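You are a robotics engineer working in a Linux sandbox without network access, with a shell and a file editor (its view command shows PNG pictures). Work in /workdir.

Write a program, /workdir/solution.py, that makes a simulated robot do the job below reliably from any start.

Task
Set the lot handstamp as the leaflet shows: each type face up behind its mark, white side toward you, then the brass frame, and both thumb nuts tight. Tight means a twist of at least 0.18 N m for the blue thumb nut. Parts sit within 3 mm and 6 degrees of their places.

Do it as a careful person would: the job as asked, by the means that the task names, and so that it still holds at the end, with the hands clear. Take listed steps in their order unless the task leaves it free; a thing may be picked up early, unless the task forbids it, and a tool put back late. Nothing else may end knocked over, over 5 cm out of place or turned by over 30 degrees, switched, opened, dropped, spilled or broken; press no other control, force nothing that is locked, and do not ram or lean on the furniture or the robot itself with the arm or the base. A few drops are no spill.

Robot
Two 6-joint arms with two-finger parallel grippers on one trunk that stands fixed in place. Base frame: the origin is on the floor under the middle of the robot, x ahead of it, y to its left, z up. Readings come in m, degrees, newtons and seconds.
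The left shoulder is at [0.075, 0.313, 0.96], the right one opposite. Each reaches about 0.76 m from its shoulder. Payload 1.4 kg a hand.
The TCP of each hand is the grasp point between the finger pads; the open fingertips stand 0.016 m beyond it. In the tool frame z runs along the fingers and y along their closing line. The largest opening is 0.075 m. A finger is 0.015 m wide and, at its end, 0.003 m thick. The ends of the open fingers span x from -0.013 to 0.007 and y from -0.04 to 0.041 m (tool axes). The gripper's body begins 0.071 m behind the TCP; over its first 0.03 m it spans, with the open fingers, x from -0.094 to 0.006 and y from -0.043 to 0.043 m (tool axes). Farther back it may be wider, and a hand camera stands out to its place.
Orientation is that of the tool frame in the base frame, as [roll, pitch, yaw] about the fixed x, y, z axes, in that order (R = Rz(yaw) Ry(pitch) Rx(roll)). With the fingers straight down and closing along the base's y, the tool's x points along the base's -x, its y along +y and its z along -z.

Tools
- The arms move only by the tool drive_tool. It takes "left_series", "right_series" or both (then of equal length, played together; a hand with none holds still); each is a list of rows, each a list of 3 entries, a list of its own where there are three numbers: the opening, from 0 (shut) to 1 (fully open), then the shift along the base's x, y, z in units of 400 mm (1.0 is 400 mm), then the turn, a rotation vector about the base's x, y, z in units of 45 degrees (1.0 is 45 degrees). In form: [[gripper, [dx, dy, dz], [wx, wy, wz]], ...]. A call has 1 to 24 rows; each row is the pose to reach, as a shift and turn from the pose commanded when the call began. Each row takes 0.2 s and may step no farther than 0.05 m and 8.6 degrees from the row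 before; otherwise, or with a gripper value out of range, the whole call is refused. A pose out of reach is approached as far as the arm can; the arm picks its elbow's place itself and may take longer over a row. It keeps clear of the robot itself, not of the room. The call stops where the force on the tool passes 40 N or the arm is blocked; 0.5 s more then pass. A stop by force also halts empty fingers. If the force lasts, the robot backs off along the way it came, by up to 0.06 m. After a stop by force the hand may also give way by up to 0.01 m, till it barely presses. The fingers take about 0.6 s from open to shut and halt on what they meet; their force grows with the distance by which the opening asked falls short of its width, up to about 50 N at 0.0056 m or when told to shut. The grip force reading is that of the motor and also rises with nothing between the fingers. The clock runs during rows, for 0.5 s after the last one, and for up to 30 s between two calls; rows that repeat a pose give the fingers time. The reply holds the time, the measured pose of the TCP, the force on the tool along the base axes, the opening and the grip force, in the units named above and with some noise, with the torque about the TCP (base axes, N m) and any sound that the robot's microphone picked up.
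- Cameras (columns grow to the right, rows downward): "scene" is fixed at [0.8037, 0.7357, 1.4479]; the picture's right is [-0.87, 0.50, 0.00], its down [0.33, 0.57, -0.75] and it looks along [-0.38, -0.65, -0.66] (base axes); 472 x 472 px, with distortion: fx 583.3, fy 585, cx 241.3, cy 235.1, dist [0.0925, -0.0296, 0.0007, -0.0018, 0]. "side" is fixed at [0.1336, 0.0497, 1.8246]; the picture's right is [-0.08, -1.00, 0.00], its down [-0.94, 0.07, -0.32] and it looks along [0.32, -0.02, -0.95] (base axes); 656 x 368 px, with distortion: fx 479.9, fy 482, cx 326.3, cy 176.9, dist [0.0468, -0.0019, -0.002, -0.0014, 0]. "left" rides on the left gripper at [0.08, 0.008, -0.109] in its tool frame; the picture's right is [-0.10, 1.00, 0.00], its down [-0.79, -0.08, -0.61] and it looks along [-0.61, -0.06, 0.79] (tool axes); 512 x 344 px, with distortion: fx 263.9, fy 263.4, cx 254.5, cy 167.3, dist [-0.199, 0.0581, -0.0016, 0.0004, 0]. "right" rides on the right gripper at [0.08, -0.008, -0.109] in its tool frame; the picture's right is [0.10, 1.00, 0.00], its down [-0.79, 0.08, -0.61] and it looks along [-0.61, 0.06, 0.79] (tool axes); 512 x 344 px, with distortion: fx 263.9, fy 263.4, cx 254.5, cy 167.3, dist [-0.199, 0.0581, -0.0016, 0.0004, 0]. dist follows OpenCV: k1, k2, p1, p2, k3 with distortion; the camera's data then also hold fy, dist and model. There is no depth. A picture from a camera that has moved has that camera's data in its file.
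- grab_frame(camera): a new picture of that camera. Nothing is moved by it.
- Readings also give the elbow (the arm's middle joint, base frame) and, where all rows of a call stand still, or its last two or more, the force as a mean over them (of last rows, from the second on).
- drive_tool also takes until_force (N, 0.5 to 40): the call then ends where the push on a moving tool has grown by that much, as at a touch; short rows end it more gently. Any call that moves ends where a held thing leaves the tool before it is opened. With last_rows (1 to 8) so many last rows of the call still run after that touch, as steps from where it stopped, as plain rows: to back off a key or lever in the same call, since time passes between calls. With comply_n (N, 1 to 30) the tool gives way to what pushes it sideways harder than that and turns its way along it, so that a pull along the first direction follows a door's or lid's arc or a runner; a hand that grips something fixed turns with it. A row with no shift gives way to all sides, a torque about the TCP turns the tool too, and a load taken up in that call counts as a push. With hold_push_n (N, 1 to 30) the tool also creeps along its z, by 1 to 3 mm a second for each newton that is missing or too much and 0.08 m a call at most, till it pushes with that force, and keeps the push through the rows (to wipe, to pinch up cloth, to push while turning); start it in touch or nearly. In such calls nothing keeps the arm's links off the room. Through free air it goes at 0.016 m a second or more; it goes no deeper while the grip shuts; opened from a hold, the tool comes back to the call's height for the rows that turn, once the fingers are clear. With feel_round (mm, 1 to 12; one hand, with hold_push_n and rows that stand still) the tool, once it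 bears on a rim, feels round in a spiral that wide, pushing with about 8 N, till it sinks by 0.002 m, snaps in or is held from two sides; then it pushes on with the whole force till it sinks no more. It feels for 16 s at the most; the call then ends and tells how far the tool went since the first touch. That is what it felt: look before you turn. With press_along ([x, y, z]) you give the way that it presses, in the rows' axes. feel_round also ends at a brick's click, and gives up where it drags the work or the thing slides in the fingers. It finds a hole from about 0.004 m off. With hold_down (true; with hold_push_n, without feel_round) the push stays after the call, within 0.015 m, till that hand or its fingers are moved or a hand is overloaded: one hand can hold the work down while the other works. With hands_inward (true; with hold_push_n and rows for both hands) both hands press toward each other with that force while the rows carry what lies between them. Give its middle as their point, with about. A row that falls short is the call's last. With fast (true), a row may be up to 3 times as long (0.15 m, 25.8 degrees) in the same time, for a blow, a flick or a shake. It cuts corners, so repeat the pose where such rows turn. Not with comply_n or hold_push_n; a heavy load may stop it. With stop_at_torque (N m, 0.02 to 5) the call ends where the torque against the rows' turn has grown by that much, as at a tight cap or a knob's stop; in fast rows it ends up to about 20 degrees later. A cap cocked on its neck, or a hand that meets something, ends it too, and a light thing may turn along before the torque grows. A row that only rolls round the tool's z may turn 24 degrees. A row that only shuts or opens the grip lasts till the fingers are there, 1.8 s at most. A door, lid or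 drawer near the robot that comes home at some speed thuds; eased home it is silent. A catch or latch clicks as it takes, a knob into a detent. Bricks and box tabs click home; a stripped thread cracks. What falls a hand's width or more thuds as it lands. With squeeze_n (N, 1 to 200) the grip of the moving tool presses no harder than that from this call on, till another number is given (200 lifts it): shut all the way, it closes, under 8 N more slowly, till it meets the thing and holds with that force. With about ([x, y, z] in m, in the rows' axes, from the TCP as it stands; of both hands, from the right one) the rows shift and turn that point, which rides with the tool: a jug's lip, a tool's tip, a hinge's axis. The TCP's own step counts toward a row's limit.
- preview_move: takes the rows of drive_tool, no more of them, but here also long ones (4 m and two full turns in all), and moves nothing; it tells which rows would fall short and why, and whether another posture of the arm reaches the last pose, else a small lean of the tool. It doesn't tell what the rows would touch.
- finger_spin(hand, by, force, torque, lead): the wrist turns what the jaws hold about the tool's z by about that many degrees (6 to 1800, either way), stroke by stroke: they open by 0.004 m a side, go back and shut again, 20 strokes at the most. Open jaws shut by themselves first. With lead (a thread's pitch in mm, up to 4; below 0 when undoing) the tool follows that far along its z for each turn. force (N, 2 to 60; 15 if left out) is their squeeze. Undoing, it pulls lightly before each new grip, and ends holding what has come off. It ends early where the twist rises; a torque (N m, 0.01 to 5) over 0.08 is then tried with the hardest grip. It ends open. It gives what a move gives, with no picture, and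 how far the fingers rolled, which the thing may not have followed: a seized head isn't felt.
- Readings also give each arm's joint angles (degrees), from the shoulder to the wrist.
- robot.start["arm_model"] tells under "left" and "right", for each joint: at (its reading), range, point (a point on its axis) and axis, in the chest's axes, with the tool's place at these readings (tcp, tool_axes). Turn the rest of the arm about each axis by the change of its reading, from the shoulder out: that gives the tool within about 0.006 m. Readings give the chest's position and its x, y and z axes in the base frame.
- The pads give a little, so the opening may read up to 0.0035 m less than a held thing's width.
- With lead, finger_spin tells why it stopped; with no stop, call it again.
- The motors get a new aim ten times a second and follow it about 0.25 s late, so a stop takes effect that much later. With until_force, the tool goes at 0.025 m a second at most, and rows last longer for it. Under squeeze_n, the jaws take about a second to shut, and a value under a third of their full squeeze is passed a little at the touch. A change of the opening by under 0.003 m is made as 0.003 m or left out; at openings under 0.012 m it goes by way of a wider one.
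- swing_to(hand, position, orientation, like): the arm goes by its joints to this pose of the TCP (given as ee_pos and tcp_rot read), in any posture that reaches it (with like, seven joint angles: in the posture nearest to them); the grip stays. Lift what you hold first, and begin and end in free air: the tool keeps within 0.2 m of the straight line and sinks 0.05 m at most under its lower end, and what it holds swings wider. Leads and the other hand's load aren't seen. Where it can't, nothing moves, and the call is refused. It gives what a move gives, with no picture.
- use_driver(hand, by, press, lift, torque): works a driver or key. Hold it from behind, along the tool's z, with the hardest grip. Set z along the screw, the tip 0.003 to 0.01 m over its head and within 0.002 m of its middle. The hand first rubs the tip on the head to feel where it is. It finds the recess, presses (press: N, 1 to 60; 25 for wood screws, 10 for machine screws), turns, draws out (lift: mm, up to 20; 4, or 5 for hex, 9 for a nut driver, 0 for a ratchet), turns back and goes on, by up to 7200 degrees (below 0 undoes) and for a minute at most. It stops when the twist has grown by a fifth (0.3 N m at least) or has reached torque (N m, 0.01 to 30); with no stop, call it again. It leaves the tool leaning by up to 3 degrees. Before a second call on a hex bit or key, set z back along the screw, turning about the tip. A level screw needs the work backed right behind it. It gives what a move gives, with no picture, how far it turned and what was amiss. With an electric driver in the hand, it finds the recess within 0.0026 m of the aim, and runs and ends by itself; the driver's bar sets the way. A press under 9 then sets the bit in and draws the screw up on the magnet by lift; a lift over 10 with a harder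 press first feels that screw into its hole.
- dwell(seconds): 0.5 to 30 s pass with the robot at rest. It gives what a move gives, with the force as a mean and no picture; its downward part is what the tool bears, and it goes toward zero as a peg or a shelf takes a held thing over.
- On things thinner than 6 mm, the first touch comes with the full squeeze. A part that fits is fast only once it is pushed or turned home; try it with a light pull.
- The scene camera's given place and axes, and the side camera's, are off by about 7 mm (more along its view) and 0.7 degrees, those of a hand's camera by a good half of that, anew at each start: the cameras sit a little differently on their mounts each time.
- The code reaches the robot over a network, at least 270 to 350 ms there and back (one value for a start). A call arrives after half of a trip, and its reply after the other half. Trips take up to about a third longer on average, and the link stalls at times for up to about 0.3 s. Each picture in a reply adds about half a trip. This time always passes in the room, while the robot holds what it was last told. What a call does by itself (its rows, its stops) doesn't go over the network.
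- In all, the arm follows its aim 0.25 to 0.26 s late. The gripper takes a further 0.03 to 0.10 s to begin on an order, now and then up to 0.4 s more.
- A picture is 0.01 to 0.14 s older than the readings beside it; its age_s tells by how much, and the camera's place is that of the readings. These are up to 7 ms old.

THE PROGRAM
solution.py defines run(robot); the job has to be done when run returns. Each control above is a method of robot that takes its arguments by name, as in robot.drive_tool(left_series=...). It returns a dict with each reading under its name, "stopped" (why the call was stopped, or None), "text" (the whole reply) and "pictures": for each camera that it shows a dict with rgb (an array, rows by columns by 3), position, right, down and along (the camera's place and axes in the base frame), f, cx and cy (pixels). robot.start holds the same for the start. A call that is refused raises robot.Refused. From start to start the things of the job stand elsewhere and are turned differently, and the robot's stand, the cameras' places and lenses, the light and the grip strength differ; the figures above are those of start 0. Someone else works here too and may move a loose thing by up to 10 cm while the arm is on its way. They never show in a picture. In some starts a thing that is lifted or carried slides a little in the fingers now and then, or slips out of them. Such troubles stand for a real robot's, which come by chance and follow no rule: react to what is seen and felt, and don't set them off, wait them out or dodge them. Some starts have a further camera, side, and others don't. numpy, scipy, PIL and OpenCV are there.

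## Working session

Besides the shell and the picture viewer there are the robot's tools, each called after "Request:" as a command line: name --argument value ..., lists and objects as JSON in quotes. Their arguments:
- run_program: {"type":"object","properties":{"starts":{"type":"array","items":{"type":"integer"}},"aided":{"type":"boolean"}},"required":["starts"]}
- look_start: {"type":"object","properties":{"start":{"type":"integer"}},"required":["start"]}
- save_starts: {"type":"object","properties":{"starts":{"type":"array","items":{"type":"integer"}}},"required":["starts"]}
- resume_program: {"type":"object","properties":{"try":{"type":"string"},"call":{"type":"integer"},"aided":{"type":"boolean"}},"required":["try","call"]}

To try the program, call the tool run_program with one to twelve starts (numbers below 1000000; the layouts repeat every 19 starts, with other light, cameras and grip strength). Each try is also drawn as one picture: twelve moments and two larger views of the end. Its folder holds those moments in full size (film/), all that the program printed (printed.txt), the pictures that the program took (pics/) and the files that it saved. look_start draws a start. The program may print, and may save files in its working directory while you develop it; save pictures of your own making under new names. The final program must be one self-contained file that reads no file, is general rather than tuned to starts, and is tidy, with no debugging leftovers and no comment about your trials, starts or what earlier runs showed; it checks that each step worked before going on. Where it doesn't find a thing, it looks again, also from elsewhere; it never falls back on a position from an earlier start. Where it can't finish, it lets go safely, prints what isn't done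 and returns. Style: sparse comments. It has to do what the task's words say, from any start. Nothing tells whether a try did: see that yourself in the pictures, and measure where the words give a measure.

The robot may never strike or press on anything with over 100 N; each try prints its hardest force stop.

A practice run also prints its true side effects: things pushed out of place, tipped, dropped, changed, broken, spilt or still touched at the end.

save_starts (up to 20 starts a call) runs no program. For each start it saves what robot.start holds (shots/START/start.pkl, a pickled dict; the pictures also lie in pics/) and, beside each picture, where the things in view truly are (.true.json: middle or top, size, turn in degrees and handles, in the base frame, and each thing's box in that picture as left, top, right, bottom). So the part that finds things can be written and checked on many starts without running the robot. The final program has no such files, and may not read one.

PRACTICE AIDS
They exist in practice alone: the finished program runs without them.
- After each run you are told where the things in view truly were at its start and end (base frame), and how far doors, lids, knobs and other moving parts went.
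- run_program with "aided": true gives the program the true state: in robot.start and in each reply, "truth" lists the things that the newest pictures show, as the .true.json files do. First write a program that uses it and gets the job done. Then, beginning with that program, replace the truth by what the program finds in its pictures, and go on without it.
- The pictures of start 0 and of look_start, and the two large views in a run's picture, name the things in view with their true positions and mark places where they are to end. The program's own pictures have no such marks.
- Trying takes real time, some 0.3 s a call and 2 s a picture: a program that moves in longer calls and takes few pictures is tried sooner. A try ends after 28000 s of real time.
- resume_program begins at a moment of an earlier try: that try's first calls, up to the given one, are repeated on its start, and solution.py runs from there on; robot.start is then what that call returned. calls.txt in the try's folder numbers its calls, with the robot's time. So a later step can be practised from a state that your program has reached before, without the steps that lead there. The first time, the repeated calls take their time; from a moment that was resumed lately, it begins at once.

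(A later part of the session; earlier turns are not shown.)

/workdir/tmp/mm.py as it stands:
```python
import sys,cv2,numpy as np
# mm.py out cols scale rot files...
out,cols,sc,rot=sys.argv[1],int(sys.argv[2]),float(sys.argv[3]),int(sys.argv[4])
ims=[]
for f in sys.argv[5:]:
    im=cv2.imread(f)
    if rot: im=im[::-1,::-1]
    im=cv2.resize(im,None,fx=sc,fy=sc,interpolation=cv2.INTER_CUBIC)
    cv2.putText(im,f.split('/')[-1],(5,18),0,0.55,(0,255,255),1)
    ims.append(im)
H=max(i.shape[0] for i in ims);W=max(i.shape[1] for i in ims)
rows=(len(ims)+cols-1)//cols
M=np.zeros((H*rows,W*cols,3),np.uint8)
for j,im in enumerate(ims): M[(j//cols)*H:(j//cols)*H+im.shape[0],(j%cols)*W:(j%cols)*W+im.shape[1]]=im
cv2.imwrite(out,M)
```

```bash
cd /workdir; python tmp/mm.py tmp/m.jpg 2 0.75 0 runs/060_start250/k368.jpg runs/060_start254/k330.jpg runs/060_start258/k325.jpg runs/060_start262/k040.jpg; sed -n 1013,1030p runs/060_start250/trace.txt | cut -c1-220; sed -n 425,470p runs/060_start254/trace.txt | cut -c1-220
```

```text
   DROP nut [-2.5 -98.6 60.6 | -0.3 0.9 -0.4]
>> Trouble: dropped
  clear_hand
     send 3 [-9.7 -103.0 78.2 | 7.7 -28.7 28.8] F[0.3, 0.0, 0.1] M[-0.04, -0.02, 0.01] o0.0 f6
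     send 4 [-9.8 -103.7 116.2 | 7.7 -28.2 28.7] F[0.8, 0.4, 0.2] M[0.02, 0.0, 0.01] o12.0 f0
  view_from [ -2.2 -98.7  15. ] 90
    k350 r t2623 0.61 [1.6 -2.1 0.4 | 0.1 -0.2 -0.1] block:33/149  
   spot nut 1.45 nut mid[  -4.2 -139.7   11.2] t79 TRUE nut[ 1. 95. 40.] y-10 t0 nut[  -4. -140.    6.] y125 t180
   stock +nut[2.2 -139.5 10.0 | 103.2 -19.0 -123.9]
  view_from [  -3.6 -139.6   11. ] 55 None -23.6 0
    k351 r t2629 0.72 [0.4 -0.1 0.1 | 0.1 -0.0 -0.0] block:54/110 F:66/87 nut:40/57  
   spot nut 1.21 nut mid[  -3.1 -140.2    8.7] t51 TRUE nut[ 1. 95. 40.] y-10 t0 nut[  -4. -140.    6.] y125 t180
   stock -nut[2.2 -139.5 10.0 | 103.2 -19.0 -123.9] +nut[1.9 -141.1 4.6 | -71.3 0.8 147.6]
  view_from [  -2.6 -140.3    8.2] 55 None 337.4 4
    k352 r t2634 0.70 [-1.6 1.3 -0.6 | -0.3 0.0 0.3] block:29/153 F:54/117 nut:42/59  
   spot nut 1.23 nut mid[  -2.3 -140.5    7.5] t51! TRUE nut[ 1. 95. 40.] y-10 t0 nut[  -4. -140.    6.] y125 t180
   stock -nut[1.9 -141.1 4.6 | -71.3 0.8 147.6] +nut[2.6 -141.5 3.4 | -73.7 10.8 157.0]!
>> Trouble: no way to take the nut
>> Trouble: dropped
  clear_hand
     send 3 [-44.2 -145.2 91.3 | -0.0 0.5 -56.9] F[0.6, -0.3, -0.5] M[0.03, 0.0, 0.01] o0.0 f5
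  pick right nut[24.8 -264.6 -0.2 | -0.0 0.1 134.7] y-60 t0 c0.0
    k168 r t1074 0.72 [0.8 0.6 -0.3 | 0.4 -0.3 0.2] block:100/1 nut:100/62  
    k169 r t1076 0.65 [-0.4 -0.9 -0.4 | 0.1 -0.1 -0.2] nut:91/64  
     send 2 [22.6 -267.1 17.3 | -0.1 0.3 74.4] F[-0.8, 0.0, 0.3] M[0.01, 0.01, 0.01] o25.4 f23
    k170 r t1081 0.69 [-0.5 -0.6 -0.5 | 0.1 -0.0 -0.2] 1:81/67 nut:92/37  
    k171 r t1083 0.68 [0.2 0.4 -0.3 | 0.1 -0.1 0.1] nut:89/35 held [22.6 -263.8 43.9 | 0.2 -0.3 134.4]  TRUE[ 0.4 -1.1  1.6] y50 t8/0
    k172 r t1092 0.64 [-0.3 -0.3 0.6 | -0.4 -0.3 0.0] block:67/154 nut:78/32 3:0/3 held [-3.2 93.6 65.9 | -1.4 -0.3 0.0]  TRUE[1.3 0.3 0.7] y50 t6/1
    k173 r t1100 0.63 [0.4 -1.9 -0.0 | -0.3 -0.0 -0.1] block:68/171 nut:80/33 3:0/4 held [-0.1 91.4 50.1 | -0.3 0.1 0.1]  TRUE[ 1.1 -0.4  0.4] y50 t6/0
    k174 r t1107 0.64 [-0.2 -0.1 -0.2 | -0.1 -0.1 -0.0] block:67/185 nut:77/37 3:0/9 held [-1.6 92.6 48.2 | -0.3 0.2 0.3]  TRUE[ 0.6 -0.6  1.3] y50 t6/0
     tremble  [0.3 93.5 43.4 | 0.1 -0.1 0.0] F[-0.4, -0.8, 0.1] M[0.01, 0.0, 0.01] o25.2 f22
     tremble push [-0.4 93.2 38.9 | -0.2 0.2 0.0] F[0.0, 1.2, -1.2] M[-0.04, 0.02, 0.02] o24.4 f24
    k175 r t1117 0.71 [0.2 0.2 -0.4 | -0.1 -0.0 0.1] block:71/190 nut:93/35 held [-0.3 93.3 39.0 | -1.5 -0.4 0.1]  TRUE[ 0.3 -0.5  0.5] y52 t0/2
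  strokes_for [ 0.2 93.3 32.7] -> (right 10 110 -60)
    k176 r t1128 0.67 [2.4 -3.0 -0.5 | 0.3 0.3 -0.2] block:66/51 9:63/29 nut:92/63 3:62/39  
    k177 r t1132 0.62 [0.4 -0.2 0.7 | -0.0 0.1 0.1] block:55/74 9:55/60 2:56/58 nut:92/74 3:49/62  
     send 1 [2.4 87.4 58.3 | 9.6 -6.5 110.0] F[0.3, -0.4, 1.6] M[0.01, -0.01, 0.0] o25.6 f13
     send 26 [-1.8 95.6 57.6 | -5.6 -9.1 -59.7] F[-2.1, -1.5, -1.7] M[0.03, -0.12, 0.03] o25.6 f13
     send 1 [1.2 88.9 60.3 | 10.2 -6.6 109.7] F[-0.3, -0.5, 0.7] M[0.0, -0.06, -0.03] o26.4 f11
   STOP stopped in row 11 (right hand): the torque grew by the amount asked; the commanded pose is now the measured one
     send 26 [-2.9 88.9 60.7 | 3.9 -9.6 47.0] F[-0.6, -0.1, 0.4] M[-0.02, -0.05, 0.01] o26.4 f10
    k178 r t1164 0.62 [1.3 -1.1 0.8 | 0.0 0.1 0.0] block:57/63 9:54/60 2:56/59 nut:91/73 3:54/62  
     send 1 [1.7 88.9 58.4 | 10.1 -6.4 109.9] F[-0.2, -1.6, 0.1] M[0.01, -0.01, 0.04] o24.8 f14
   STOP stopped in row 3 (right hand): the torque grew by the amount asked; the commanded pose is now the measured one
     send 26 [1.9 88.3 58.3 | 9.7 -6.9 108.2] F[0.8, -0.7, -0.3] M[0.06, 0.12, 0.01] o24.6 f14
    k179 r t1172 0.65 [-0.0 -0.2 0.1 | -0.1 0.1 -0.0] block:62/62 9:54/60 2:56/58 nut:93/72 3:66/67  
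     send 1 [1.7 88.3 58.3 | 9.5 -6.4 109.7] F[-0.2, -1.6, 0.2] M[0.05, -0.05, -0.03] o24.6 f10
   STOP stopped in row 6 (right hand): the torque grew by the amount asked; the commanded pose is now the measured one
     send 26 [0.6 87.1 58.3 | 6.5 -8.5 79.5] F[0.4, 1.0, -0.3] M[0.0, 0.03, -0.01] o24.6 f11
    k180 r t1183 0.65 [0.9 -0.1 -0.5 | 0.0 0.0 -0.1] block:59/64 9:54/60 2:56/59 nut:91/75 3:53/71  
     send 1 [2.1 89.9 56.8 | 10.1 -6.6 109.8] F[0.1, -0.6, 0.4] M[0.05, -0.04, -0.01] o26.0 f12
   STOP stopped in row 3 (right hand): the torque grew by the amount asked; the commanded pose is now the measured one
     send 26 [2.2 89.0 56.9 | 9.5 -7.1 107.1] F[0.1, -0.5, 0.0] M[-0.02, 0.04, 0.02] o26.0 f13
    k181 r t1191 0.69 [-0.5 0.3 0.2 | -0.1 0.1 0.0] block:60/58 9:54/60 2:58/58 nut:94/76 3:65/66  
     send 1 [2.2 89.7 60.3 | 9.8 -6.7 109.6] F[0.6, 0.6, 0.5] M[0.03, -0.02, -0.01] o25.8 f13
   STOP stopped in row 4 (right hand): the torque grew by the amount asked; the commanded pose is now the measured one
     send 26 [2.2 88.8 60.0 | 8.9 -7.4 101.8] F[-0.2, 0.4, 1.3] M[-0.02, 0.04, 0.0] o25.8 f13
    k182 r t1200 0.66 [-0.8 0.9 -0.1 | 0.0 0.1 0.3] block:53/67 9:53/60 2:56/59 nut:95/75 3:52/68  
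     send 1 [0.9 90.9 58.1 | 10.1 -6.6 110.0] F[-0.7, -1.5, 1.7] M[-0.02, -0.01, -0.04] o25.2 f7
     send 26 [-1.0 93.6 57.9 | -5.8 -9.6 -59.5] F[-0.6, -0.3, 0.5] M[-0.07, 0.01, 0.03] o24.8 f10
     send 1 [1.6 89.3 58.2 | 9.8 -6.8 109.7] F[-1.6, -1.6, 1.0] M[-0.02, -0.01, -0.03] o26.0 f11
     send 26 [-1.8 95.3 57.9 | -5.9 -9.7 -59.3] F[0.7, -0.2, -0.3] M[-0.06, 0.08, 0.04] o26.0 f11
    k183 r t1240 0.65 [0.7 -0.8 0.4 | -0.0 0.0 -0.2] block:60/63 9:56/61 2:56/59 nut:88/76 3:61/67  
     send 1 [2.1 89.3 57.8 | 9.9 -6.5 109.6] F[0.2, -0.1, 1.1] M[0.04, -0.01, -0.01] o26.4 f11
```

View /workdir/tmp/m.jpg

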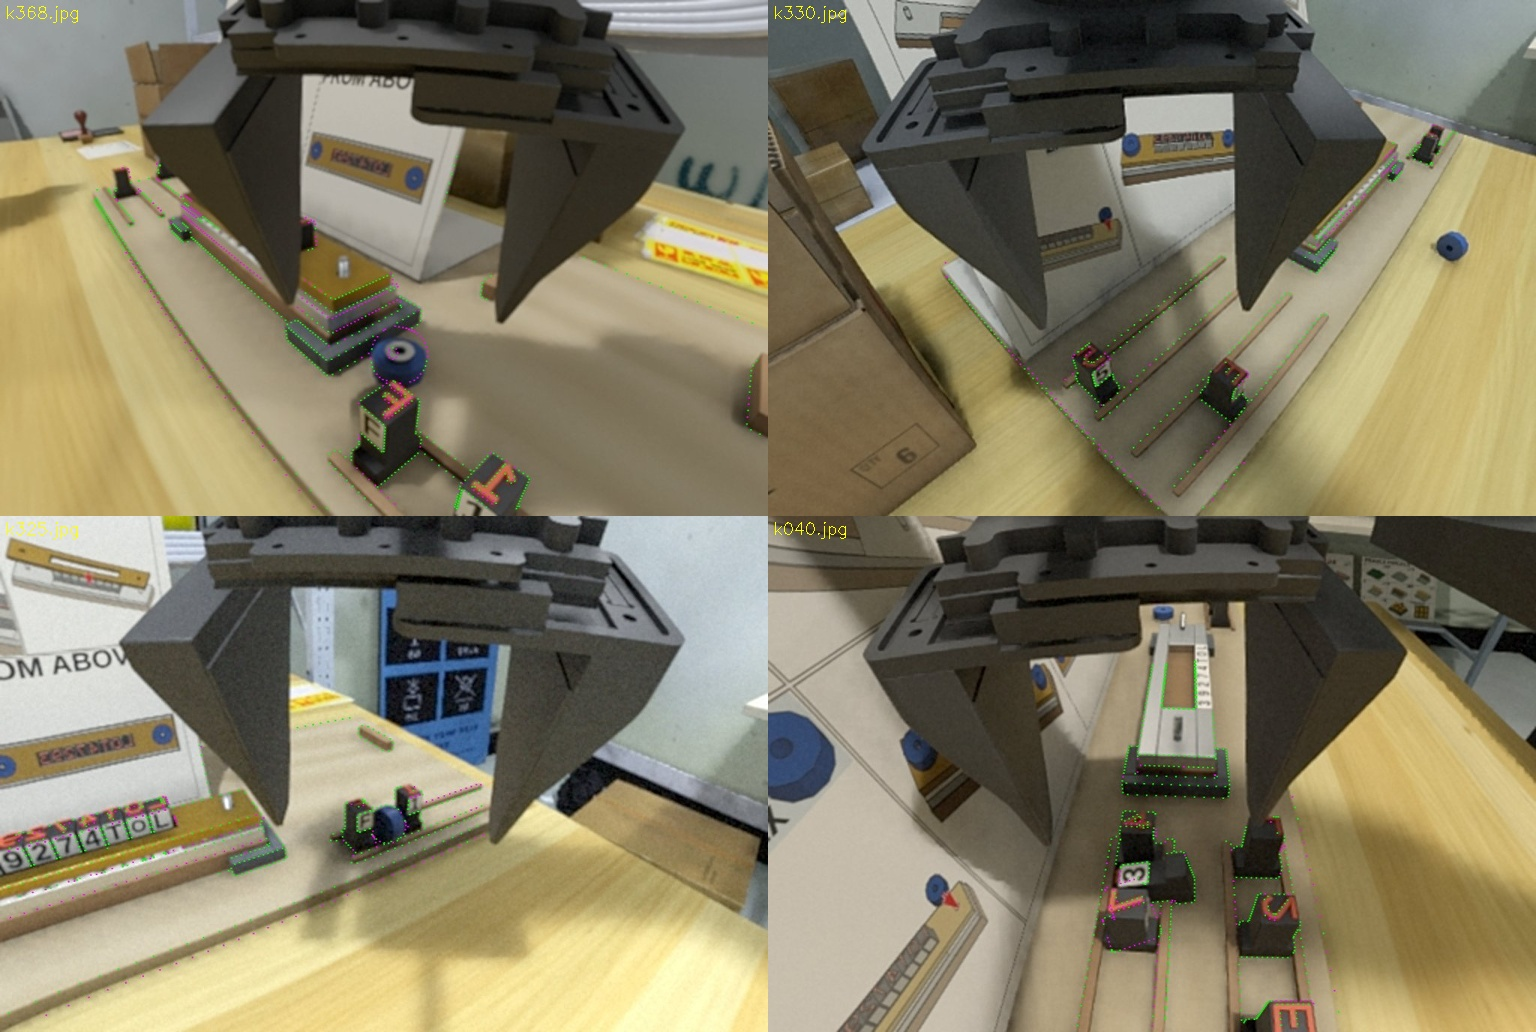

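```bash
cd /workdir; for f in runs/0[3-6]*/trace.txt; do n=$(grep -c "slipped out" $f); d=$(grep -c "DROP" $f); if [ $n -gt 0 ]; then echo "== $f slips $n injected $d"; grep -B2 "slipped out" $f | cut -c1-230; fi; done | head -80
```

```text
(no output)
```

```bash
cd /workdir; cat src/c_vision2.py; cat tmp/b3.py; cat tmp/relook.py
```

```text
# ----------------------------------------------------------------- finding

def camera_pose(picture):
    axes = np.transpose([picture[k] for k in ('right', 'down', 'along')])
    return pose(np.array(picture['position']) * 1000, Rotation.from_matrix(axes).as_matrix())


def red_spots(view, distance, most):
    """Pixels of the small red patches that may be type faces about that far away."""
    r, g, b = np.moveaxis(np.log(view.smooth + 10), -1, 0)
    scale = view.focal[0] / distance
    red = cv2.GaussianBlur(r - g - 0.35 * np.maximum(g - b, 0), (0, 0), max(3 * scale, 1))
    size = int(12 * scale) * 2 + 1
    rise = cv2.morphologyEx(red, cv2.MORPH_TOPHAT, np.ones((2 * size + 1,) * 2))
    peak = (rise >= cv2.dilate(rise, np.ones((size, size)))) & (rise > 0.1) & (view.hidden == 0)
    rows, columns = np.nonzero(peak & (red > np.median(red) + 0.08))
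    return np.c_[columns, rows][np.argsort(-rise[rows, columns])[:most]].astype(float)


def find_board(view, level=750):
    """How many rack places a picture shows filled, and the work frame that this gives."""
    pixels = red_spots(view, (view.place[2] - level) / max(-view.T[2, 2], 0.4), 50)
    if len(pixels) < 4:
        return 0, None
    spots = (view.on_level(pixels, level) - view.place)[:, :2] @ (1, 1j)
    places = RACK_PLACES @ (1, 1j)
    a, b = np.nonzero(np.triu(np.abs(places - places[:, None]) > 80))
    scale = (spots - spots[:, None])[..., None] / (places[b] - places[a])
    i, k, pair = np.nonzero((np.abs(np.abs(scale) - 1) < 0.15) & (np.abs(np.angle(scale)) < 30 * DEG))
    if not len(i):
        return 0, None
    guesses = spots[i, None] + scale[i, k, pair][:, None] * (places - places[a[pair], None])
    misses = np.abs(guesses[..., None] - spots)
    best = np.maximum(1 - (misses.min(2) / 14) ** 2, 0).sum(1).argmax()
    filled = misses[best].min(1) < 10
    scale, middle = np.polyfit(places[filled], spots[misses[best].argmin(1)[filled]], 1)
    origin = view.place + np.array([middle.real, middle.imag, level - view.place[2]]) / abs(scale) - FACE * Z
    both_sides = np.ptp(RACK_PLACES[filled, 1]) > 300
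    return filled.sum() * (1 if both_sides else 0.6), yawed(origin, np.angle(scale) / DEG)


def camera_guesses(view, doubt, marks, most=8):
    """Camera poses that put some expected type faces onto red patches."""
    expected, spots, guesses = view.T, red_spots(view, 250, 20), []
    marks = marks[view.shows(marks, -60)]
    if not len(spots) or not len(marks):
        return []
    uv = view.project(marks)
    rates = []
    for step in np.diag([0.1] * 3 + [1e-3] * 3):
        view.T = nudged(expected, step)
        rates.append((view.project(marks) - uv) / step.sum())
    view.T, J = expected, np.stack(rates, -1)
    for first in itertools.product(range(len(marks)), range(len(spots))):
        step, C, merit, pair, free = np.zeros(6), doubt, 0, first, np.ones((len(marks), len(spots)), bool)
        while True:
            miss = spots - (uv + J @ step)[:, None]
            S = inv(J @ C @ np.swapaxes(J, 1, 2) + 9 * np.eye(2))
            surprise = np.where(free, np.einsum('mni,mij,mnj->mn', miss, S, miss), np.inf)
            m, n = pair or np.unravel_index(surprise.argmin(), surprise.shape)
            if surprise[m, n] > 14:
                break
            gain = C @ J[m].T @ S[m]
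            step, C, merit = step + gain @ miss[m, n], C - gain @ J[m] @ C, merit + 14 - surprise[m, n]
            pair, free[m], free[:, n] = None, False, False
        if merit:
            guesses.append((-round(merit, 1), len(guesses), nudged(expected, step)))
    return [T for _, _, T in sorted({g[0]: g for g in guesses}.values())[:most]]


def board_tint(view, bodies):
    """The logarithms of the lit board's colour in a camera."""
    scene = Boxes([b for body in bodies for b in body.looks.placed(body.T)])
    rows, columns = (8 * index for index in np.nonzero(view.hidden[::8, ::8] == 0))
    reach, first, normal = scene.cast(view.place, view.rays(np.c_[columns, rows]))
    on_board = np.isfinite(reach) & (scene.material[first] == MATERIALS.index('board')) & (normal[:, 2] > 0.7)
    logs = np.log(view.smooth[rows[on_board], columns[on_board]] + 10)
    return np.median(logs[logs.mean(1) >= np.median(logs.mean(1))], 0)


def paints(view, tint):
    """How much each pixel looks like each material of the parts, from -1 to 1."""
    r, g, b = np.moveaxis(np.log(view.smooth + 10) - tint, -1, 0)
    level = (r + g + b) / 3
    around = cv2.morphologyEx(level, cv2.MORPH_CLOSE, np.ones((61, 61)))
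    red = (r - g - 0.35 * np.maximum(g - b, 0) - 0.25) / 0.15
    glare = np.minimum((view.smooth[..., :2].min(-1) - 235) / 15, 0.25)
    blue, brass = (b - g - 0.42) / 0.15, np.maximum((g - b - 0.5) / 0.1, glare)
    cool = cv2.GaussianBlur(b - r, (0, 0), 1.3)
    dark = np.minimum.reduce([(-0.9 - level) / 0.3, (around - level - 0.5) / 0.2, (cool + 0.03) / 0.12]).clip(max=0.7)
    sheen = np.minimum((-0.2 - level) / 0.3, (cool - 0.2) / 0.1)
    black = np.minimum(np.maximum(dark, sheen), -blue).clip(max=1)
    white = np.minimum((level + 1.1) / 0.3, (b - g - 0.03) / 0.06)
    maps = {'type': black, 'label': white, 'red': red, 'unsure': np.maximum(red, black - 0.55), 'nut': blue,
            'hole': blue, 'brass': brass}
    return np.clip([maps.get(material, 0 * r) for material in MATERIALS], -1, 1)


def likeness(view, paint, body, poses):
    """For each pose, the pixels that speak for a body there less those against, and all that it covers."""
    points, normals, materials = body.skin
    placed = carried(poses, points)
    sight = view.place - placed
    facing = (normals @ np.swapaxes(poses[:, :3, :3], 1, 2) * sight).sum(-1)
    uv = np.clip(np.round(view.project(placed)).astype(int), 0, np.array(paint.shape[:0:-1]) - 1)
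    far = norm(sight, axis=-1)
    shown = view.shows(placed, 1) & (far < view.depths[uv[..., 1], uv[..., 0]] + 12)
    pixels = np.maximum(facing, 0) / far ** 3 * view.focal[0] ** 2 * shown
    return (pixels * paint[materials, uv[..., 1], uv[..., 0]]).sum(1), pixels.sum(1)


def fit_shape(sights, body, seeds, pivot, sizes, rng):
    """Seeks the pose that is most like some painted views. Seeds and steps are those of a point of the body."""
    poses, back = np.array(seeds), pose(-pivot)
    for shrink in (1, 1, 0.6, 0.35, 0.2, 0.1, 0):
        support, covered = np.sum([likeness(*sight, body, poses @ back) for sight in sights], 0)
        k = support.argmax()
        steps = np.vstack([np.zeros(6), rng.normal(0, shrink, (60, 6)) * sizes])
        poses = poses[k] @ np.array([nudged(np.eye(4), step) for step in steps])
    return support[k], support[k] / (covered[k] + 1), poses[0] @ back


def patches(mask, least):
    """The middle pixels of a mask's patches, the largest first."""
    joined = cv2.morphologyEx(mask.astype(np.uint8), cv2.MORPH_CLOSE, np.ones((3, 3)))
    stats = cv2.connectedComponentsWithStats(joined)[2][1:]
    return [s[:2] + (s[2:4] - 1) / 2 for s in sorted(stats, key=lambda s: -s[4]) if s[4] >= least]


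def face_grid(half):
    return 0.4 * np.moveaxis(np.mgrid[-half:half + 1, -half:half + 1, :1][..., 0], 0, -1)


@functools.cache
def face_patterns():
    """Pictures of all faces at all yaws, and for each yaw the window that the type's top fills."""
    faces = np.zeros((len(Face.YAWS), len(GLYPHS), 45, 45), np.float32)
    for (k, yaw), (g, strokes) in itertools.product(enumerate(Face.YAWS), enumerate(GLYPHS.values())):
        canvas = np.zeros((225, 225), np.uint8)
        lines = [np.round(s @ turn(Z * yaw * DEG)[:2, :2] * 200 + 1792).astype(np.int32) for s in strokes]
        cv2.polylines(canvas, lines, False, 255, 25, shift=4)
        faces[k, g] = cv2.resize(canvas, (45, 45), interpolation=cv2.INTER_AREA)
    windows = [(np.abs(face_grid(22) @ turn(Z * yaw * DEG)) < (7.7, 6.5, 1)).all(-1).ravel() for yaw in Face.YAWS]
    return faces, np.float32(windows)


class Face:
    """What the top of an upright type near a place reads as, its white side included."""

    YAWS = np.arange(0, 360, 4)
    NAMES = np.array(['type ' + glyph for glyph in GLYPHS])

    def __init__(self, view, place):
        self.place = place
        red = view.sample(view.project(place + face_grid(32)), view.smooth[..., 0] - view.smooth[..., 1])
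        light = cv2.GaussianBlur(cv2.dilate(red, cv2.getStructuringElement(cv2.MORPH_ELLIPSE, (13, 13))), (0, 0), 3)
        red = 100 * red / np.maximum(light, 0.4 * max(light[20:-20, 20:-20].max(), 5))
        shifts = np.lib.stride_tricks.sliding_window_view(red, (45, 45)).reshape(-1, 45 * 45).T
        blur = sum(np.exp(-0.5 * norm(view.project(place + face_grid(7) + z * Z) - view.project(place), axis=-1) ** 2)
                   for z in (-0.6, 0, 0.6))
        faces, windows = face_patterns()
        counts = windows.sum(1, keepdims=True)
        faces = cv2.filter2D(faces.reshape(-1, 45), -1, blur).reshape(len(faces), len(GLYPHS), -1)
        faces = unit(windows[:, None] * (faces - faces @ (windows / counts)[..., None]))
        sizes = np.sqrt(np.maximum(windows @ shifts ** 2 - (windows @ shifts) ** 2 / counts, 1))
        self.maps = np.tensordot(faces, shifts, 1) / sizes[:, None]
        self.fits = self.maps.max(2)
        self.fits += 0.05 * self.white_sides(view, self.best()[2][:3, 3])[:, None]
        self.name, self.fit, self.T = self.best()

    def best(self, allowed=True):
        """The name, fit and pose of the type that fits best."""
        k, g = np.unravel_index(np.where(allowed, self.fits, -1).argmax(), self.fits.shape)
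        foot = self.place + face_grid(10).reshape(-1, 3)[self.maps[k, g].argmax()] - FACE * Z
        return str(self.NAMES[g]), self.maps[k, g].max(), yawed(foot, self.YAWS[k])

    def like(self, name, T, degrees):
        return (self.NAMES == name) & (np.abs((self.YAWS - yaw_of(T) + 180) % 360 - 180) < degrees)[:, None]

    def lead(self, name, T):
        """By how much a type of a name, turned as in a pose, fits better than any other."""
        return self.fits[self.like(name, T, 9)].max(initial=0) - self.fits[~self.like(name, T, 40)].max()

    def white_sides(self, view, foot):
        """For each yaw, from -1 to 1, how well the flank toward the camera agrees with it."""
        turns = np.array([yawed(foot, yaw) for yaw in self.YAWS])
        flank = carried(turns, np.array(list(itertools.product([-8], range(-4, 5, 2), range(10, 31, 2))), float))
        shade = np.log(view.sample(view.project(flank)).mean(-1).clip(0) + 10).reshape(len(turns), 5, -1)
        contrast = np.percentile(shade[..., 5:], 70, (1, 2)) - np.percentile(shade[..., :3], 30, (1, 2))
        facing = -turns[:, :3, 0] @ unit(view.place - foot - 25 * Z)
        white = np.clip((contrast - 0.6) / 0.3, -1, 1) * np.clip(5 * facing - 1, 0, 1) * view.shows(flank).all(1)
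        return white - np.roll(white, len(white) // 2)
# b3.py runs/X...: replay lying-type searches
exec(open('/workdir/tmp/b1.py').read().rsplit('if __name__',1)[0])
ims=[]
for run in sys.argv[1:]:
    for n,c,t,ks in seqs(run):
        prev=[];sights=[];res=[];t0=time.time();row=[]
        for k in ks[:8]:
            j,arm,p=load(f'{run}/{k}.pkl'); j.bodies=[b for b in j.bodies if not(b.kind=='type' and not b.standing_type)]; j.look(arm); j.bodies+=prev; j.sights=sights
            j.spot_fallen(paints(j.view,arm.tint),'type'); old=prev; prev=[b for b in j.loose() if b.name==UNREAD and not b.standing_type]; sights=j.sights
            v=j.view; u=v.project(c[None])[0]
            im=cv2.resize(cv2.getRectSubPix((255*(v.rgb[:,:,::-1]/255)**.7).astype(np.uint8),(90,90),tuple(u)),None,fx=2,fy=2,interpolation=cv2.INTER_CUBIC)
            if not prev or prev==old: res.append('-')
            else:
                b=prev[0]; res.append('%.0f/%.0f(%.2f)%s'%(norm(carried(b.T,17.6*Z[None])[0]-c),np.degrees(np.arccos(b.T[2,2]))-t,j.merit,'!'*int(b.sure)))
                ends=carried(b.T,carried(b.solid.T[:2],b.solid.half[:2,None]*CORNERS)[:,BOX_EDGES].reshape(-1,3))
                for a,e in ((v.project(ends)-u+45)*2*16).astype(int).reshape(-1,2,2): cv2.line(im,tuple(a-8),tuple(e-8),(0,255,0) if b.sure else (0,255,255),1,cv2.LINE_AA,4)
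                if b.sure: prev=[];sights=[]
            row.append(im[::-1,::-1])
        ims.append(np.hstack(row+[row[0]*0]*(8-len(row))))
        print(run[5:8],ks[0],n,c,t,' '.join(res),'%.0fs'%(time.time()-t0),flush=True)
cv2.imwrite('tmp/v.png',np.vstack(ims))
exec(open('/workdir/tmp/fake.py').read())
class StubArm:
    held=None
    def __init__(s,p): s.p=p; s.mount=p['mount']; s.side=p['side']; s.opening=p['opening']; s.tint=p['tint']; s.tool=p['tool']; s.extra=0; s.grip=s.anchor=s.taken=p['grip']
    def picture(s):
        v=View(s.p['pic'],s.tool@s.mount); v.hide_hand(s.tool,s.opening); return v
    def camera_doubt(s): return s.p['doubt']+s.extra*spread(4,1)+1e-9*np.eye(6)
    def distrust(s): s.extra+=1
    def learn(s,T,d): s.tool=T@inv(s.mount)
    def carry(s): pass
def load(f):
    p=pickle.load(open(f,'rb')); j=Job.__new__(Job); j.rng=np.random.default_rng(0); j.found={}; j.last_seen={}; j.line=[]; j.frame=None; j.bodies=[]; arm=StubArm(p)
    for name,T,doubt,held,seated in p['bodies']:
        b={'board':make_board,'block':make_block,'leaflet':make_leaflet}[name]() if name in('board','block','leaflet') else make_type(name[-1],T) if name.startswith('type') else make_nut(T) if name.endswith('nut') else make_frame(T)
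        b.T,b.doubt,b.seated,b.sure=T,doubt,seated,True
        if held: b.holder=arm; arm.held=b
        j.bodies.append(b)
    j.board,j.block,j.leaflet=j.bodies[:3]; j.block.print_edges=p['marks']
    return j,arm,p
if __name__=='__main__':
    for f in sys.argv[1:]:
        j,arm,p=load(f+'.pkl')
        try: j.look(arm)
        except Unseen: pass
        print(f,'%.2f'%j.share,s6(gap(arm.tool,p['tool'])),' '.join('%s:%d/%d'%(b.name.split()[-1],100*x[1],x[0]) for b,x in j.found.items()))
```

```bash
cd /workdir; cat runs/0[3-6]*/trace.txt | grep -E "^>>|STOP|SOUND" | sed -E 's/[0-9]+/N/g; s/type ./type X/' | cut -c1-150 | sort | uniq -c | sort -rn | head -40; grep -l -i -E "left the|slipped|leaves" runs/0[3-6]*/trace.txt
```

```text
    450    STOP stopped in row N (right hand): the torque grew by the amount asked; the commanded pose is now the measured one
     85    STOP stopped in row N (left hand): the torque grew by the amount asked; the commanded pose is now the measured one
     62 >> Trouble: dropped
     41 >> Trouble: no way to take the type X
     41 >> Trouble: no way to take the brass frame
     38    STOP stopped in row N (right hand): the held thing left the tool; the commanded pose is now the measured one
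     37 >> The handstamp is set.checkpoint cN call N
     32 >> Trouble: no free way for the right hand
     26 >> Trouble: the type X is not where it was
     22 >> Trouble: the type X would not go into the slot
     22 >> Trouble: the type X was not found
     14 >> l [-N, N, N, N, N, N] [-N.N, N.N, N.N, N.N, N.N, N.N, -N.N] [-N.N, -N.N, -N.N]  
     14 >> Trouble: a pose was out of reach
     14    STOP stopped in row N (right hand): the arm was blocked; the commanded pose is now the measured one
     13 >> Trouble: no way to take the nut
     12 >> Trouble: something holds the left hand back
     11 >> Trouble: stopped in row N (right hand): the arm was blocked; the commanded pose is now the measured one
     11 >> Trouble: no room for the fingers at the brass frame
     10 >> Trouble: the brass frame is not where it was
      9 >> Trouble: unseen
      8 >> r [-N, N, N, N, N, N] [-N.N, N.N, N.N, N.N, N.N, N.N, -N.N] [-N.N, N.N, -N.N]  
      8 >> Trouble: no room to turn a nut
      7 >> dwell tN.N [N.N -N.N N.N] [N.N, N.N, -N.N] [N.N, N.N, N.N, N.N, N.N, N.N, -N.N] [-N.N, -N.N, -N.N] [N.N, -N.N, -N.N] 
      7 >> Trouble: the brass frame was not found
      7 >> Trouble: stopped in row N (right hand): the held thing left the tool; the commanded pose is now the measured one
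      7 >> Not done: brass frame, a tight thumb nut, a tight thumb nutcheckpoint cN call N
      7    STOP stopped in row N (left hand): the held thing left the tool; the commanded pose is now the measured one
      6 >> [-N, N, N, N, N, -N] tN [-N.N, N.N, N.N, N.N, N.N, N.N, -N.N] [-N.N, N.N, -N.N]  
      6 >> Trouble: the line does not read right
      6 >> Traceback (most recent call last):
      5 >> dwell tN.N [N.N -N.N N.N] [N.N, N.N, -N.N] [N.N, N.N, N.N, N.N, N.N, N.N, -N.N] [-N.N, -N.N, -N.N] [N.N, -N.N, N.N] 
      5 >> Trouble: the nut was not found
      5 >> Trouble: stopped in row N (left hand): the held thing left the tool; the commanded pose is now the measured one
      5 >> Trouble: no room for the fingers at the type X
      5 >> Trouble: a pose is out of the left hand's reach
      5 >> Stopped: no way to take the brass frame
      5 >>     dwell tN [-N.N, N.N, N.N, N.N, N.N, N.N, -N.N] [-N.N, N.N, -N.N]  
      4 >> r [-N, N, N, N, N, N] [-N.N, N.N, N.N, N.N, N.N, N.N, N.N] [-N.N, N.N, -N.N]  
      4 >> [-N, N, N, N, N, N] tN [-N.N, N.N, N.N, N.N, N.N, N.N, N.N] [-N.N, N.N, -N.N]  
      4 >> [-N, N, N, N, N, -N] every row is in reach
runs/035_start100/trace.txt
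runs/037_start108/trace.txt
runs/039_start120/trace.txt
runs/039_start124/trace.txt
runs/048_start133/trace.txt
runs/048_start134/trace.txt
runs/049_start165/trace.txt
runs/049_start166/trace.txt
runs/049_start168/trace.txt
runs/050_start181/trace.txt
runs/050_start186/trace.txt
runs/050_start188/trace.txt
runs/052_start181/trace.txt
runs/053_start181/trace.txt
runs/056_start202/trace.txt
runs/059_start241/trace.txt
```

```bash
cd /workdir; for f in $(grep -l -i -E "left the" runs/0[3-6]*/trace.txt); do echo "== $f injected $(grep -c DROP $f) end: $(grep -E 'handstamp is set|Not done' $f | tail -1 | cut -c1-60)"; grep -B2 "Trouble.*left the tool" $f | grep -v STOP | cut -c1-200 | grep -v Trouble; done | head -70
```

```text
== runs/035_start100/trace.txt injected 0 end: >> The handstamp is set.
== runs/037_start108/trace.txt injected 0 end: >> Not done: type 9, type 3, brass frame, 2 tight nuts
== runs/039_start120/trace.txt injected 0 end: >> The handstamp is set.
== runs/039_start124/trace.txt injected 0 end: >> The handstamp is set.
    k045 l t280 0.84 [0.1 0.2 0.1 | 0.0 -0.0 0.0] block:100/24 L:85/77 4:96/44  
== runs/048_start133/trace.txt injected 0 end: >> The handstamp is set.
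  put right [-112.0 -40.0 -12.0 | 0.0 0.0 150.0]
== runs/048_start134/trace.txt injected 0 end: >> The handstamp is set.
  put right [-125.0 0.0 -12.0 | 0.0 0.0 10.0]
== runs/049_start165/trace.txt injected 0 end: >> The handstamp is set.
== runs/049_start166/trace.txt injected 0 end: >> The handstamp is set.
    k044 l t272 0.84 [-0.3 0.2 -0.8 | 0.0 0.1 0.1] block:82/297 L:85/31 O:76/79 T:79/44 held [-56.4 -40.8 40.8 | 0.0 -0.0 59.3]  TRUE[-0.6 -0.2  0.4] y1 t0/0
--
    k076 l t447 0.87 [-0.2 0.5 0.2 | 0.0 0.1 0.1] E:100/31 2:80/37 9:100/4 3:82/54  
== runs/049_start168/trace.txt injected 0 end: >> Not done: the last check
== runs/050_start181/trace.txt injected 0 end: >> Not done: brass frame, a tight thumb nut, a tight thumb n
    k087 r t495 0.81 [-0.0 0.7 -2.5 | 0.1 0.1 0.1] block:68/17 frame:69/186 held [115.0 -212.6 52.8 | 1.0 -0.3 -0.0]  TRUE[ 1.  -1.3  0.2] y0 t0/1
== runs/050_start186/trace.txt injected 0 end: >> The handstamp is set.
     tremble  [0.0 0.3 49.3 | -0.1 0.1 0.2] F[0.6, -0.1, -4.3] M[0.0, 0.02, -0.02] o39.4 f56
--
    k097 r t551 0.63 [-1.0 0.6 -0.2 | -0.1 0.1 0.1] block:60/69 2:57/46 9:45/42 3:34/31 L:73/71 7:89/32 O:86/68 T:89/55 4:72/47 frame:83/123  
== runs/050_start188/trace.txt injected 0 end: >> The handstamp is set.
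    k119 r t994 0.86 [0.1 0.4 -1.4 | 0.0 -0.0 0.0] block:43/29 nut:93/34 held [26.6 -266.1 42.9 | 0.8 -1.0 -136.2]  TRUE[0.5 0.  0.6] y-43 t0/1
== runs/052_start181/trace.txt injected 3 end: >> Not done: brass frame, a tight thumb nut, a tight thumb n
    k086 r t490 0.76 [-0.1 0.5 0.2 | 0.1 0.0 -0.0] block:68/5 frame:54/188  
== runs/053_start181/trace.txt injected 7 end: >> Not done: brass frame, a tight thumb nut, a tight thumb n
    k093 r t533 0.58 [0.2 -0.3 0.2 | 0.0 0.0 -0.1] F:89/10 1:84/84 frame:27/179  
--
    k198 l t1155 0.79 [-0.4 0.7 -1.0 | 0.1 -0.0 -0.0] block:78/266 frame:70/159  
== runs/056_start202/trace.txt injected 7 end: >> The handstamp is set.
== runs/059_start241/trace.txt injected 0 end: >> The handstamp is set.
```

```bash
cd /workdir; ls runs/060_start262/*.ck runs/060_start252/*.ck; sed -n 33,60p runs/060_start262/trace.txt | cut -c1-220; sed -n 55,90p runs/060_start252/trace.txt | cut -c1-220; sed -n 340,425p runs/060_start252/trace.txt | cut -c1-220
```

```text
runs/060_start252/c0.ck
runs/060_start252/c23.ck
runs/060_start252/c255.ck
runs/060_start252/c277.ck
runs/060_start252/c424.ck
runs/060_start252/c426.ck
runs/060_start252/c72.ck
runs/060_start262/c0.ck
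runs/060_start262/c110.ck
runs/060_start262/c112.ck
runs/060_start262/c23.ck
runs/060_start262/c28.ck
>> Trouble: dropped
  clear_hand
     send 3 [-16.5 137.4 97.8 | -2.2 1.1 -90.0] F[0.1, 0.5, 0.3] M[-0.02, 0.04, 0.0] o0.0 f2
  check_line
  view_from [-17.4 136.9  15. ] 90
    k015 l t85 0.85 [-1.9 0.3 -1.9 | 0.2 0.3 -0.2] block:88/317  
   spot type 1.39 type ? mid[ 12.1 191.8  11.9] t91 TRUE 3[  8. 191.  11.] y2 t104
   stock +type ?[-5.7 191.2 12.1 | -1.5 90.8 1.4]
  view_from [ 13.  191.8  11.9] 55 None -86.8 0
    k016 l t92 0.79 [0.6 0.8 1.1 | 0.0 -0.1 0.1] block:100/193 7:51/59 ?:65/60  
    k017 l t92 0.83 [0.1 0.0 0.0 | 0.0 0.0 0.0] block:100/193 ?:47/49 L:43/60  
   spot type 1.32 type ? mid[  8.4 191.1  12.2] t106 TRUE 3[  8. 191.  11.] y2 t104
   stock -type 7[17.3 217.1 -0.0 | -0.0 -0.0 -0.1] -type ?[-7.7 189.7 12.5 | -5.8 95.0 5.4] +type L[17.2 214.1 0.0 | -0.0 -0.0 -156.0]! +type ?[-8.6 191.0 17.3 | -1.3 106.4 -0.2]
  view_from [-45.2 173.   18.7] 55 None -0.8 0
    k018 l t101 0.81 [0.3 1.6 -0.8 | -0.0 -0.1 0.3] block:90/332 L:67/65 ?:100/29  
  view_from [  7.9 191.   11.6] 55 None 448.6 4
    k019 l t106 0.77 [0.1 -0.7 0.7 | 0.0 0.0 -0.2] block:98/193 4:56/57 L:38/58 ?:83/66  
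   spot type 1.32 type ? mid[  8.4 191.   12.3] t107! TRUE 3[  8. 191.  11.] y2 t104
   stock -type ?[-8.7 192.1 17.0 | -1.8 106.1 -0.7] +type ?[-8.6 191.0 17.5 | -0.9 106.8 -0.8]!
>> Trouble: no way to take the type 3
  clear_hand
     send 4 [6.6 201.6 120.9 | -7.2 -7.9 -80.2] F[-0.4, -0.2, 0.3] M[-0.01, -0.03, 0.0] o75.0 f0
  check_line
  view_from [  9.3 191.   12.1] 55 None -86.4 0
    k020 l t134 0.78 [-0.4 -1.6 0.4 | -0.0 0.1 0.0] block:100/1 4:79/65 L:42/41 ?:86/43  
    k021 l t134 0.81 [0.0 0.0 -0.0 | 0.0 0.0 0.0] block:100/1 4:85/66 ?:91/47 7:75/54  
   spot type 1.01 type ? mid[ -0.2 194.1  17.7] t13 TRUE 3[  8. 191.  11.] y2 t104
   stock -type L[17.5 214.1 0.0 | -0.0 0.1 -150.9] -type ?[-9.1 189.5 17.8 | -1.6 104.4 1.9] +type 7[16.8 217.3 0.0 | -0.0 -0.0 2.0] +type ?[-3.4 196.4 0.4 | -11.7 13.5 -154.1]
>> Trouble: dropped
  clear_hand
     send 3 [-93.0 179.1 96.2 | -16.6 -13.9 -88.8] F[0.3, -0.2, -0.3] M[0.02, -0.01, 0.01] o0.0 f0
  check_line
  view_from [-0.2 49.  46.6] 50
    k028 l t187 0.85 [0.7 1.0 -0.2 | 0.1 -0.1 -0.1] block:92/383  
  offset type 3[-0.2 49.1 15.9 | -0.0 0.0 0.1] -> -0.6
  view_from [-93.8 179.   15. ] 90
    k029 l t190 0.81 [-1.6 -1.4 -1.0 | 0.2 0.1 -0.2] block:83/279  
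   spot type 1.24 type ? mid[-140.8  236.2    0.3] t93 TRUE 9[-142.  233.   -2.] y1 t100
   stock +type ?[-123.1 237.5 1.4 | 10.0 -92.8 -3.3]
  view_from [-141.8  236.2    0.3] 55 None -17.5 0
    k030 l t197 0.68 [-0.9 -0.4 -0.1 | 0.0 0.2 0.1] block:65/24 ?:73/49  
   spot type 1.38 type ? mid[-142.6  232.7   -1.4] t98! TRUE 9[-142.  233.   -2.] y1 t100
   stock -type ?[-125.9 233.8 0.9 | 5.5 -94.8 -5.2] +type ?[-125.1 232.7 1.2 | 0.4 -98.4 0.0]!
  pick right type ?[-125.1 232.7 1.2 | 0.4 -98.4 0.0] y0 t90 c9.0
    k031 r t235 0.76 [-1.4 -1.4 -0.6 | -0.3 0.1 0.0] block:84/127 ?:75/59  
    k032 r t237 0.77 [0.2 -0.3 0.3 | -0.0 0.0 0.0] block:89/119 ?:75/84  
     settle 1.2 [-0.0 -0.7 -21.6 | 0.6 -0.3 0.3] F[0.3, 0.2, -0.2] M[0.0, 0.09, 0.0] o27.4 f0
>> Trouble: a pose was out of reach
  clear_hand
     send 4 [-147.8 231.6 72.2 | -1.0 -9.8 0.2] F[0.7, -0.9, -0.9] M[0.02, 0.0, 0.0] o27.4 f0
  check_line
  view_from [ 0.  49.4 46.7] 50
    k033 r t246 0.85 [-0.4 3.2 0.7 | -0.1 -0.4 0.0] block:91/497  
  offset type 3[-0.1 48.9 15.9 | -0.0 0.0 0.1] -> -0.8
  pick right type ?[-124.3 232.4 0.7 | 0.1 -100.2 0.6] y0 t90 c9.0
    k034 r t266 0.77 [1.4 -1.8 -1.1 | -0.2 0.1 -0.1] block:87/131 ?:87/59  
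    k035 r t269 0.77 [0.1 -0.2 0.3 | 0.0 0.0 0.0] block:85/106 ?:73/63  
     settle 1.2 [0.0 -1.0 -22.9 | -0.8 -0.8 -0.2] F[0.6, 0.0, 0.3] M[0.02, 0.03, -0.02] o26.8 f0
>> Trouble: a pose was out of reach
  clear_hand
     send 4 [-147.9 231.9 72.8 | 1.5 -10.2 0.8] F[0.5, 0.2, -0.4] M[0.03, -0.02, 0.01] o26.8 f0
  check_line
  view_from [-0.  49.1 46.6] 50
    k036 r t278 0.88 [-0.5 3.0 1.3 | 0.1 -0.2 0.1] block:93/386  
>> Trouble: the type 7 was not found
  clear_hand
  check_line
  view_from [ 0.  36.  46.7] 50
    k127 r t934 0.90 [1.0 -0.4 1.4 | -0.3 -0.2 -0.1] block:92/363  
  offset type 3[-0.2 49.7 16.0 | 0.0 0.1 0.0] -> -0.0
  offset type 9[-0.2 36.0 16.0 | 0.0 0.1 0.0] -> 0.5
  offset type 2[-0.2 21.8 16.0 | 0.0 0.1 0.0] -> 0.5
  view_from [-189.6  130.8   -1.3] 55 None 234.2 0
    k128 r t938 0.73 [1.2 -0.7 0.1 | -0.0 0.0 -0.1] block:91/59 ?:52/48  
   spot type 1.11 type ? mid[-189.7  130.5   -0.1] t99! TRUE 7[-190.  131.   -5.] y67 t90
   stock -type ?[-173.2 128.0 3.8 | -12.9 -101.7 6.1] +type ?[-172.2 129.6 2.8 | -16.9 -98.2 10.4]!
  pick right type ?[-172.2 129.6 2.8 | -16.9 -98.2 10.4] y0 t110 c9.0
    k129 r t958 0.66 [-1.4 0.4 -1.0 | -0.2 -0.1 0.4] block:100/5 ?:78/40  
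     settle 2 [0.8 0.9 -2.6 | -0.4 -1.2 0.4] F[0.0, -0.5, 0.0] M[-0.01, -0.02, -0.02] o27.0 f0
>> Trouble: a pose was out of reach
  clear_hand
     send 3 [-192.8 133.1 73.4 | -19.8 1.7 -6.5] F[-1.0, -1.4, -1.3] M[0.04, -0.01, -0.02] o27.0 f0
  check_line
  view_from [-0.1 35.8 46.7] 50
    k130 r t968 0.90 [-1.6 0.9 0.3 | -0.1 -0.0 0.0] block:90/471  
  offset type 3[-0.2 49.7 16.0 | 0.0 0.1 0.0] -> -0.0
  offset type 9[-0.2 36.0 16.0 | 0.0 0.1 0.0] -> 0.5
  offset type 2[-0.2 22.3 16.0 | 0.0 0.1 0.0] -> 0.9
  pick right type ?[-173.5 129.8 2.7 | -19.3 -108.4 14.8] y0 t120 c9.0
    k131 r t984 0.70 [1.8 -0.7 -0.4 | 0.1 0.1 -0.2] block:79/10 ?:69/50  
>> Trouble: no room for the fingers at the type ?
  clear_hand
     send 4 [-187.4 133.5 92.8 | -19.6 10.5 -8.4] F[-0.1, 0.7, -1.3] M[0.01, 0.03, 0.02] o26.8 f0
  check_line
  view_from [-0.1 36.  46.7] 50
    k132 r t990 0.90 [-1.7 1.6 0.4 | 0.1 0.1 0.1] block:91/471  
  offset type 3[-0.2 49.7 16.0 | 0.0 0.1 0.0] -> -0.0
  offset type 9[-0.2 36.0 16.0 | 0.0 0.1 0.0] -> 0.5
  offset type 2[-0.2 22.3 16.0 | 0.0 0.1 0.0] -> 0.9
  pick right type ?[-173.7 129.6 2.6 | -21.0 -109.7 16.5] y0 t110 c14.5
    k133 r t1006 0.70 [1.7 -1.0 -0.3 | -0.1 0.1 -0.2] block:75/56 ?:60/60  
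     settle 2 [-0.9 -0.8 -7.8 | -0.9 -0.8 -0.0] F[0.3, 0.6, -0.4] M[-0.02, 0.01, 0.02] o24.0 f0
>> Trouble: a pose was out of reach
  clear_hand
     send 3 [-176.4 135.8 82.7 | -22.9 -3.0 -6.7] F[0.3, 0.3, -0.6] M[0.01, -0.01, -0.02] o24.0 f0
  check_line
  view_from [-0.1 36.  46.7] 50
    k134 r t1014 0.89 [-1.3 1.5 0.3 | -0.1 -0.1 0.2] block:91/474  
  offset type 3[-0.2 49.7 16.0 | 0.0 0.1 0.0] -> -0.0
  offset type 9[-0.2 36.0 16.0 | 0.0 0.1 0.0] -> 0.5
  offset type 2[-0.2 22.3 16.0 | 0.0 0.1 0.0] -> 0.9
  pick right type ?[-173.7 129.3 2.4 | -22.6 -112.0 18.2] y0 t110 c14.5
    k135 r t1029 0.70 [1.1 -0.2 -0.6 | 0.1 0.3 -0.2] block:73/62 ?:57/57  
     settle 2 [-0.2 0.5 -12.5 | -0.7 -1.0 0.4] F[0.5, -0.3, 0.2] M[0.0, 0.02, 0.0] o24.4 f0
>> Trouble: a pose was out of reach
  clear_hand
     send 4 [-177.9 134.1 87.4 | -24.5 -4.3 -7.2] F[-0.4, -0.9, -0.4] M[0.02, -0.03, 0.01] o24.4 f0
  check_line
  view_from [-0.1 36.  46.7] 50
    k136 r t1038 0.87 [-0.9 0.8 0.9 | -0.0 -0.2 0.1] block:90/443  
  offset type 3[-0.2 49.7 16.0 | 0.0 0.1 0.0] -> -0.0
  offset type 9[-0.2 36.0 16.0 | 0.0 0.1 0.0] -> 0.5
  offset type 2[-0.2 22.2 16.0 | 0.0 0.1 0.0] -> 0.9
>> Trouble: no way to take the type 7
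  clear_hand
  check_line
  view_from [-0.1 36.  46.7] 50
    k137 r t1046 0.87 [-0.3 0.2 0.1 | 0.0 -0.1 -0.0] block:90/444  
  offset type 3[-0.2 49.7 16.0 | 0.0 0.1 0.0] -> -0.0
  offset type 9[-0.2 36.0 16.0 | 0.0 0.1 0.0] -> 0.5
  offset type 2[-0.2 22.2 16.0 | 0.0 0.1 0.0] -> 0.9
  view_from [-190.8  128.4   -5.6] 55 None 223.2 0
    k138 r t1050 0.70 [1.7 -0.6 0.1 | 0.1 0.0 -0.4] block:93/54 ?:28/46  
   spot type 1.15 type ? mid[-189.5  131.5   -0.5] t99 TRUE 7[-190.  131.   -5.] y67 t90
   stock -type ?[-173.8 129.4 2.4 | -23.7 -113.5 19.3] +type ?[-172.0 131.3 2.3 | -9.4 -98.4 7.1]
  view_from [-190.4  131.5   -0.6] 55 None 309.6 4
    k139 r t1058 0.58 [0.6 0.3 -0.8 | -0.1 0.0 0.6] ?:17/54  
   spot type 1.13 type ? mid[-190.2  130.    -2.2] t105 TRUE 7[-190.  131.   -5.] y67 t90
   stock -type ?[-172.0 131.3 2.3 | -9.4 -98.4 7.1] +type ?[-173.1 129.1 2.4 | -3.9 -104.8 -1.1]
  view_from [-191.2  130.    -2.4] 55 None 441.9 8
    k140 r t1070 0.86 [-0.5 -0.3 0.5 | 0.0 -0.0 -0.6] block:94/28 ?:86/41  
   spot type 1.07 type ? mid[-190.6  130.2   -0.4] t96! TRUE 7[-190.  131.   -5.] y67 t90
   stock -type ?[-173.0 128.5 2.4 | -5.2 -97.4 2.1] +type ?[-172.9 130.6 1.5 | -3.6 -96.3 5.1]!
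  pick right type ?[-172.9 130.6 1.5 | -3.6 -96.3 5.1] y0 t120 c9.0
    k141 r t1094 0.60 [-0.7 -0.3 -0.2 | 0.0 0.1 0.4] block:77/18 ?:73/46  
    k142 r t1097 0.60 [0.7 -0.6 -0.5 | -0.0 0.1 -0.1] block:52/10 ?:65/61  
     send 2 [-189.4 134.0 10.6 | -17.9 12.9 -7.5] F[0.1, -2.0, 0.9] M[0.02, 0.01, -0.04] o19.8 f16
>> Trouble: missed the type ?
done add_type clock 1102 cpu 191
>> Stopped: missed the type ?
```

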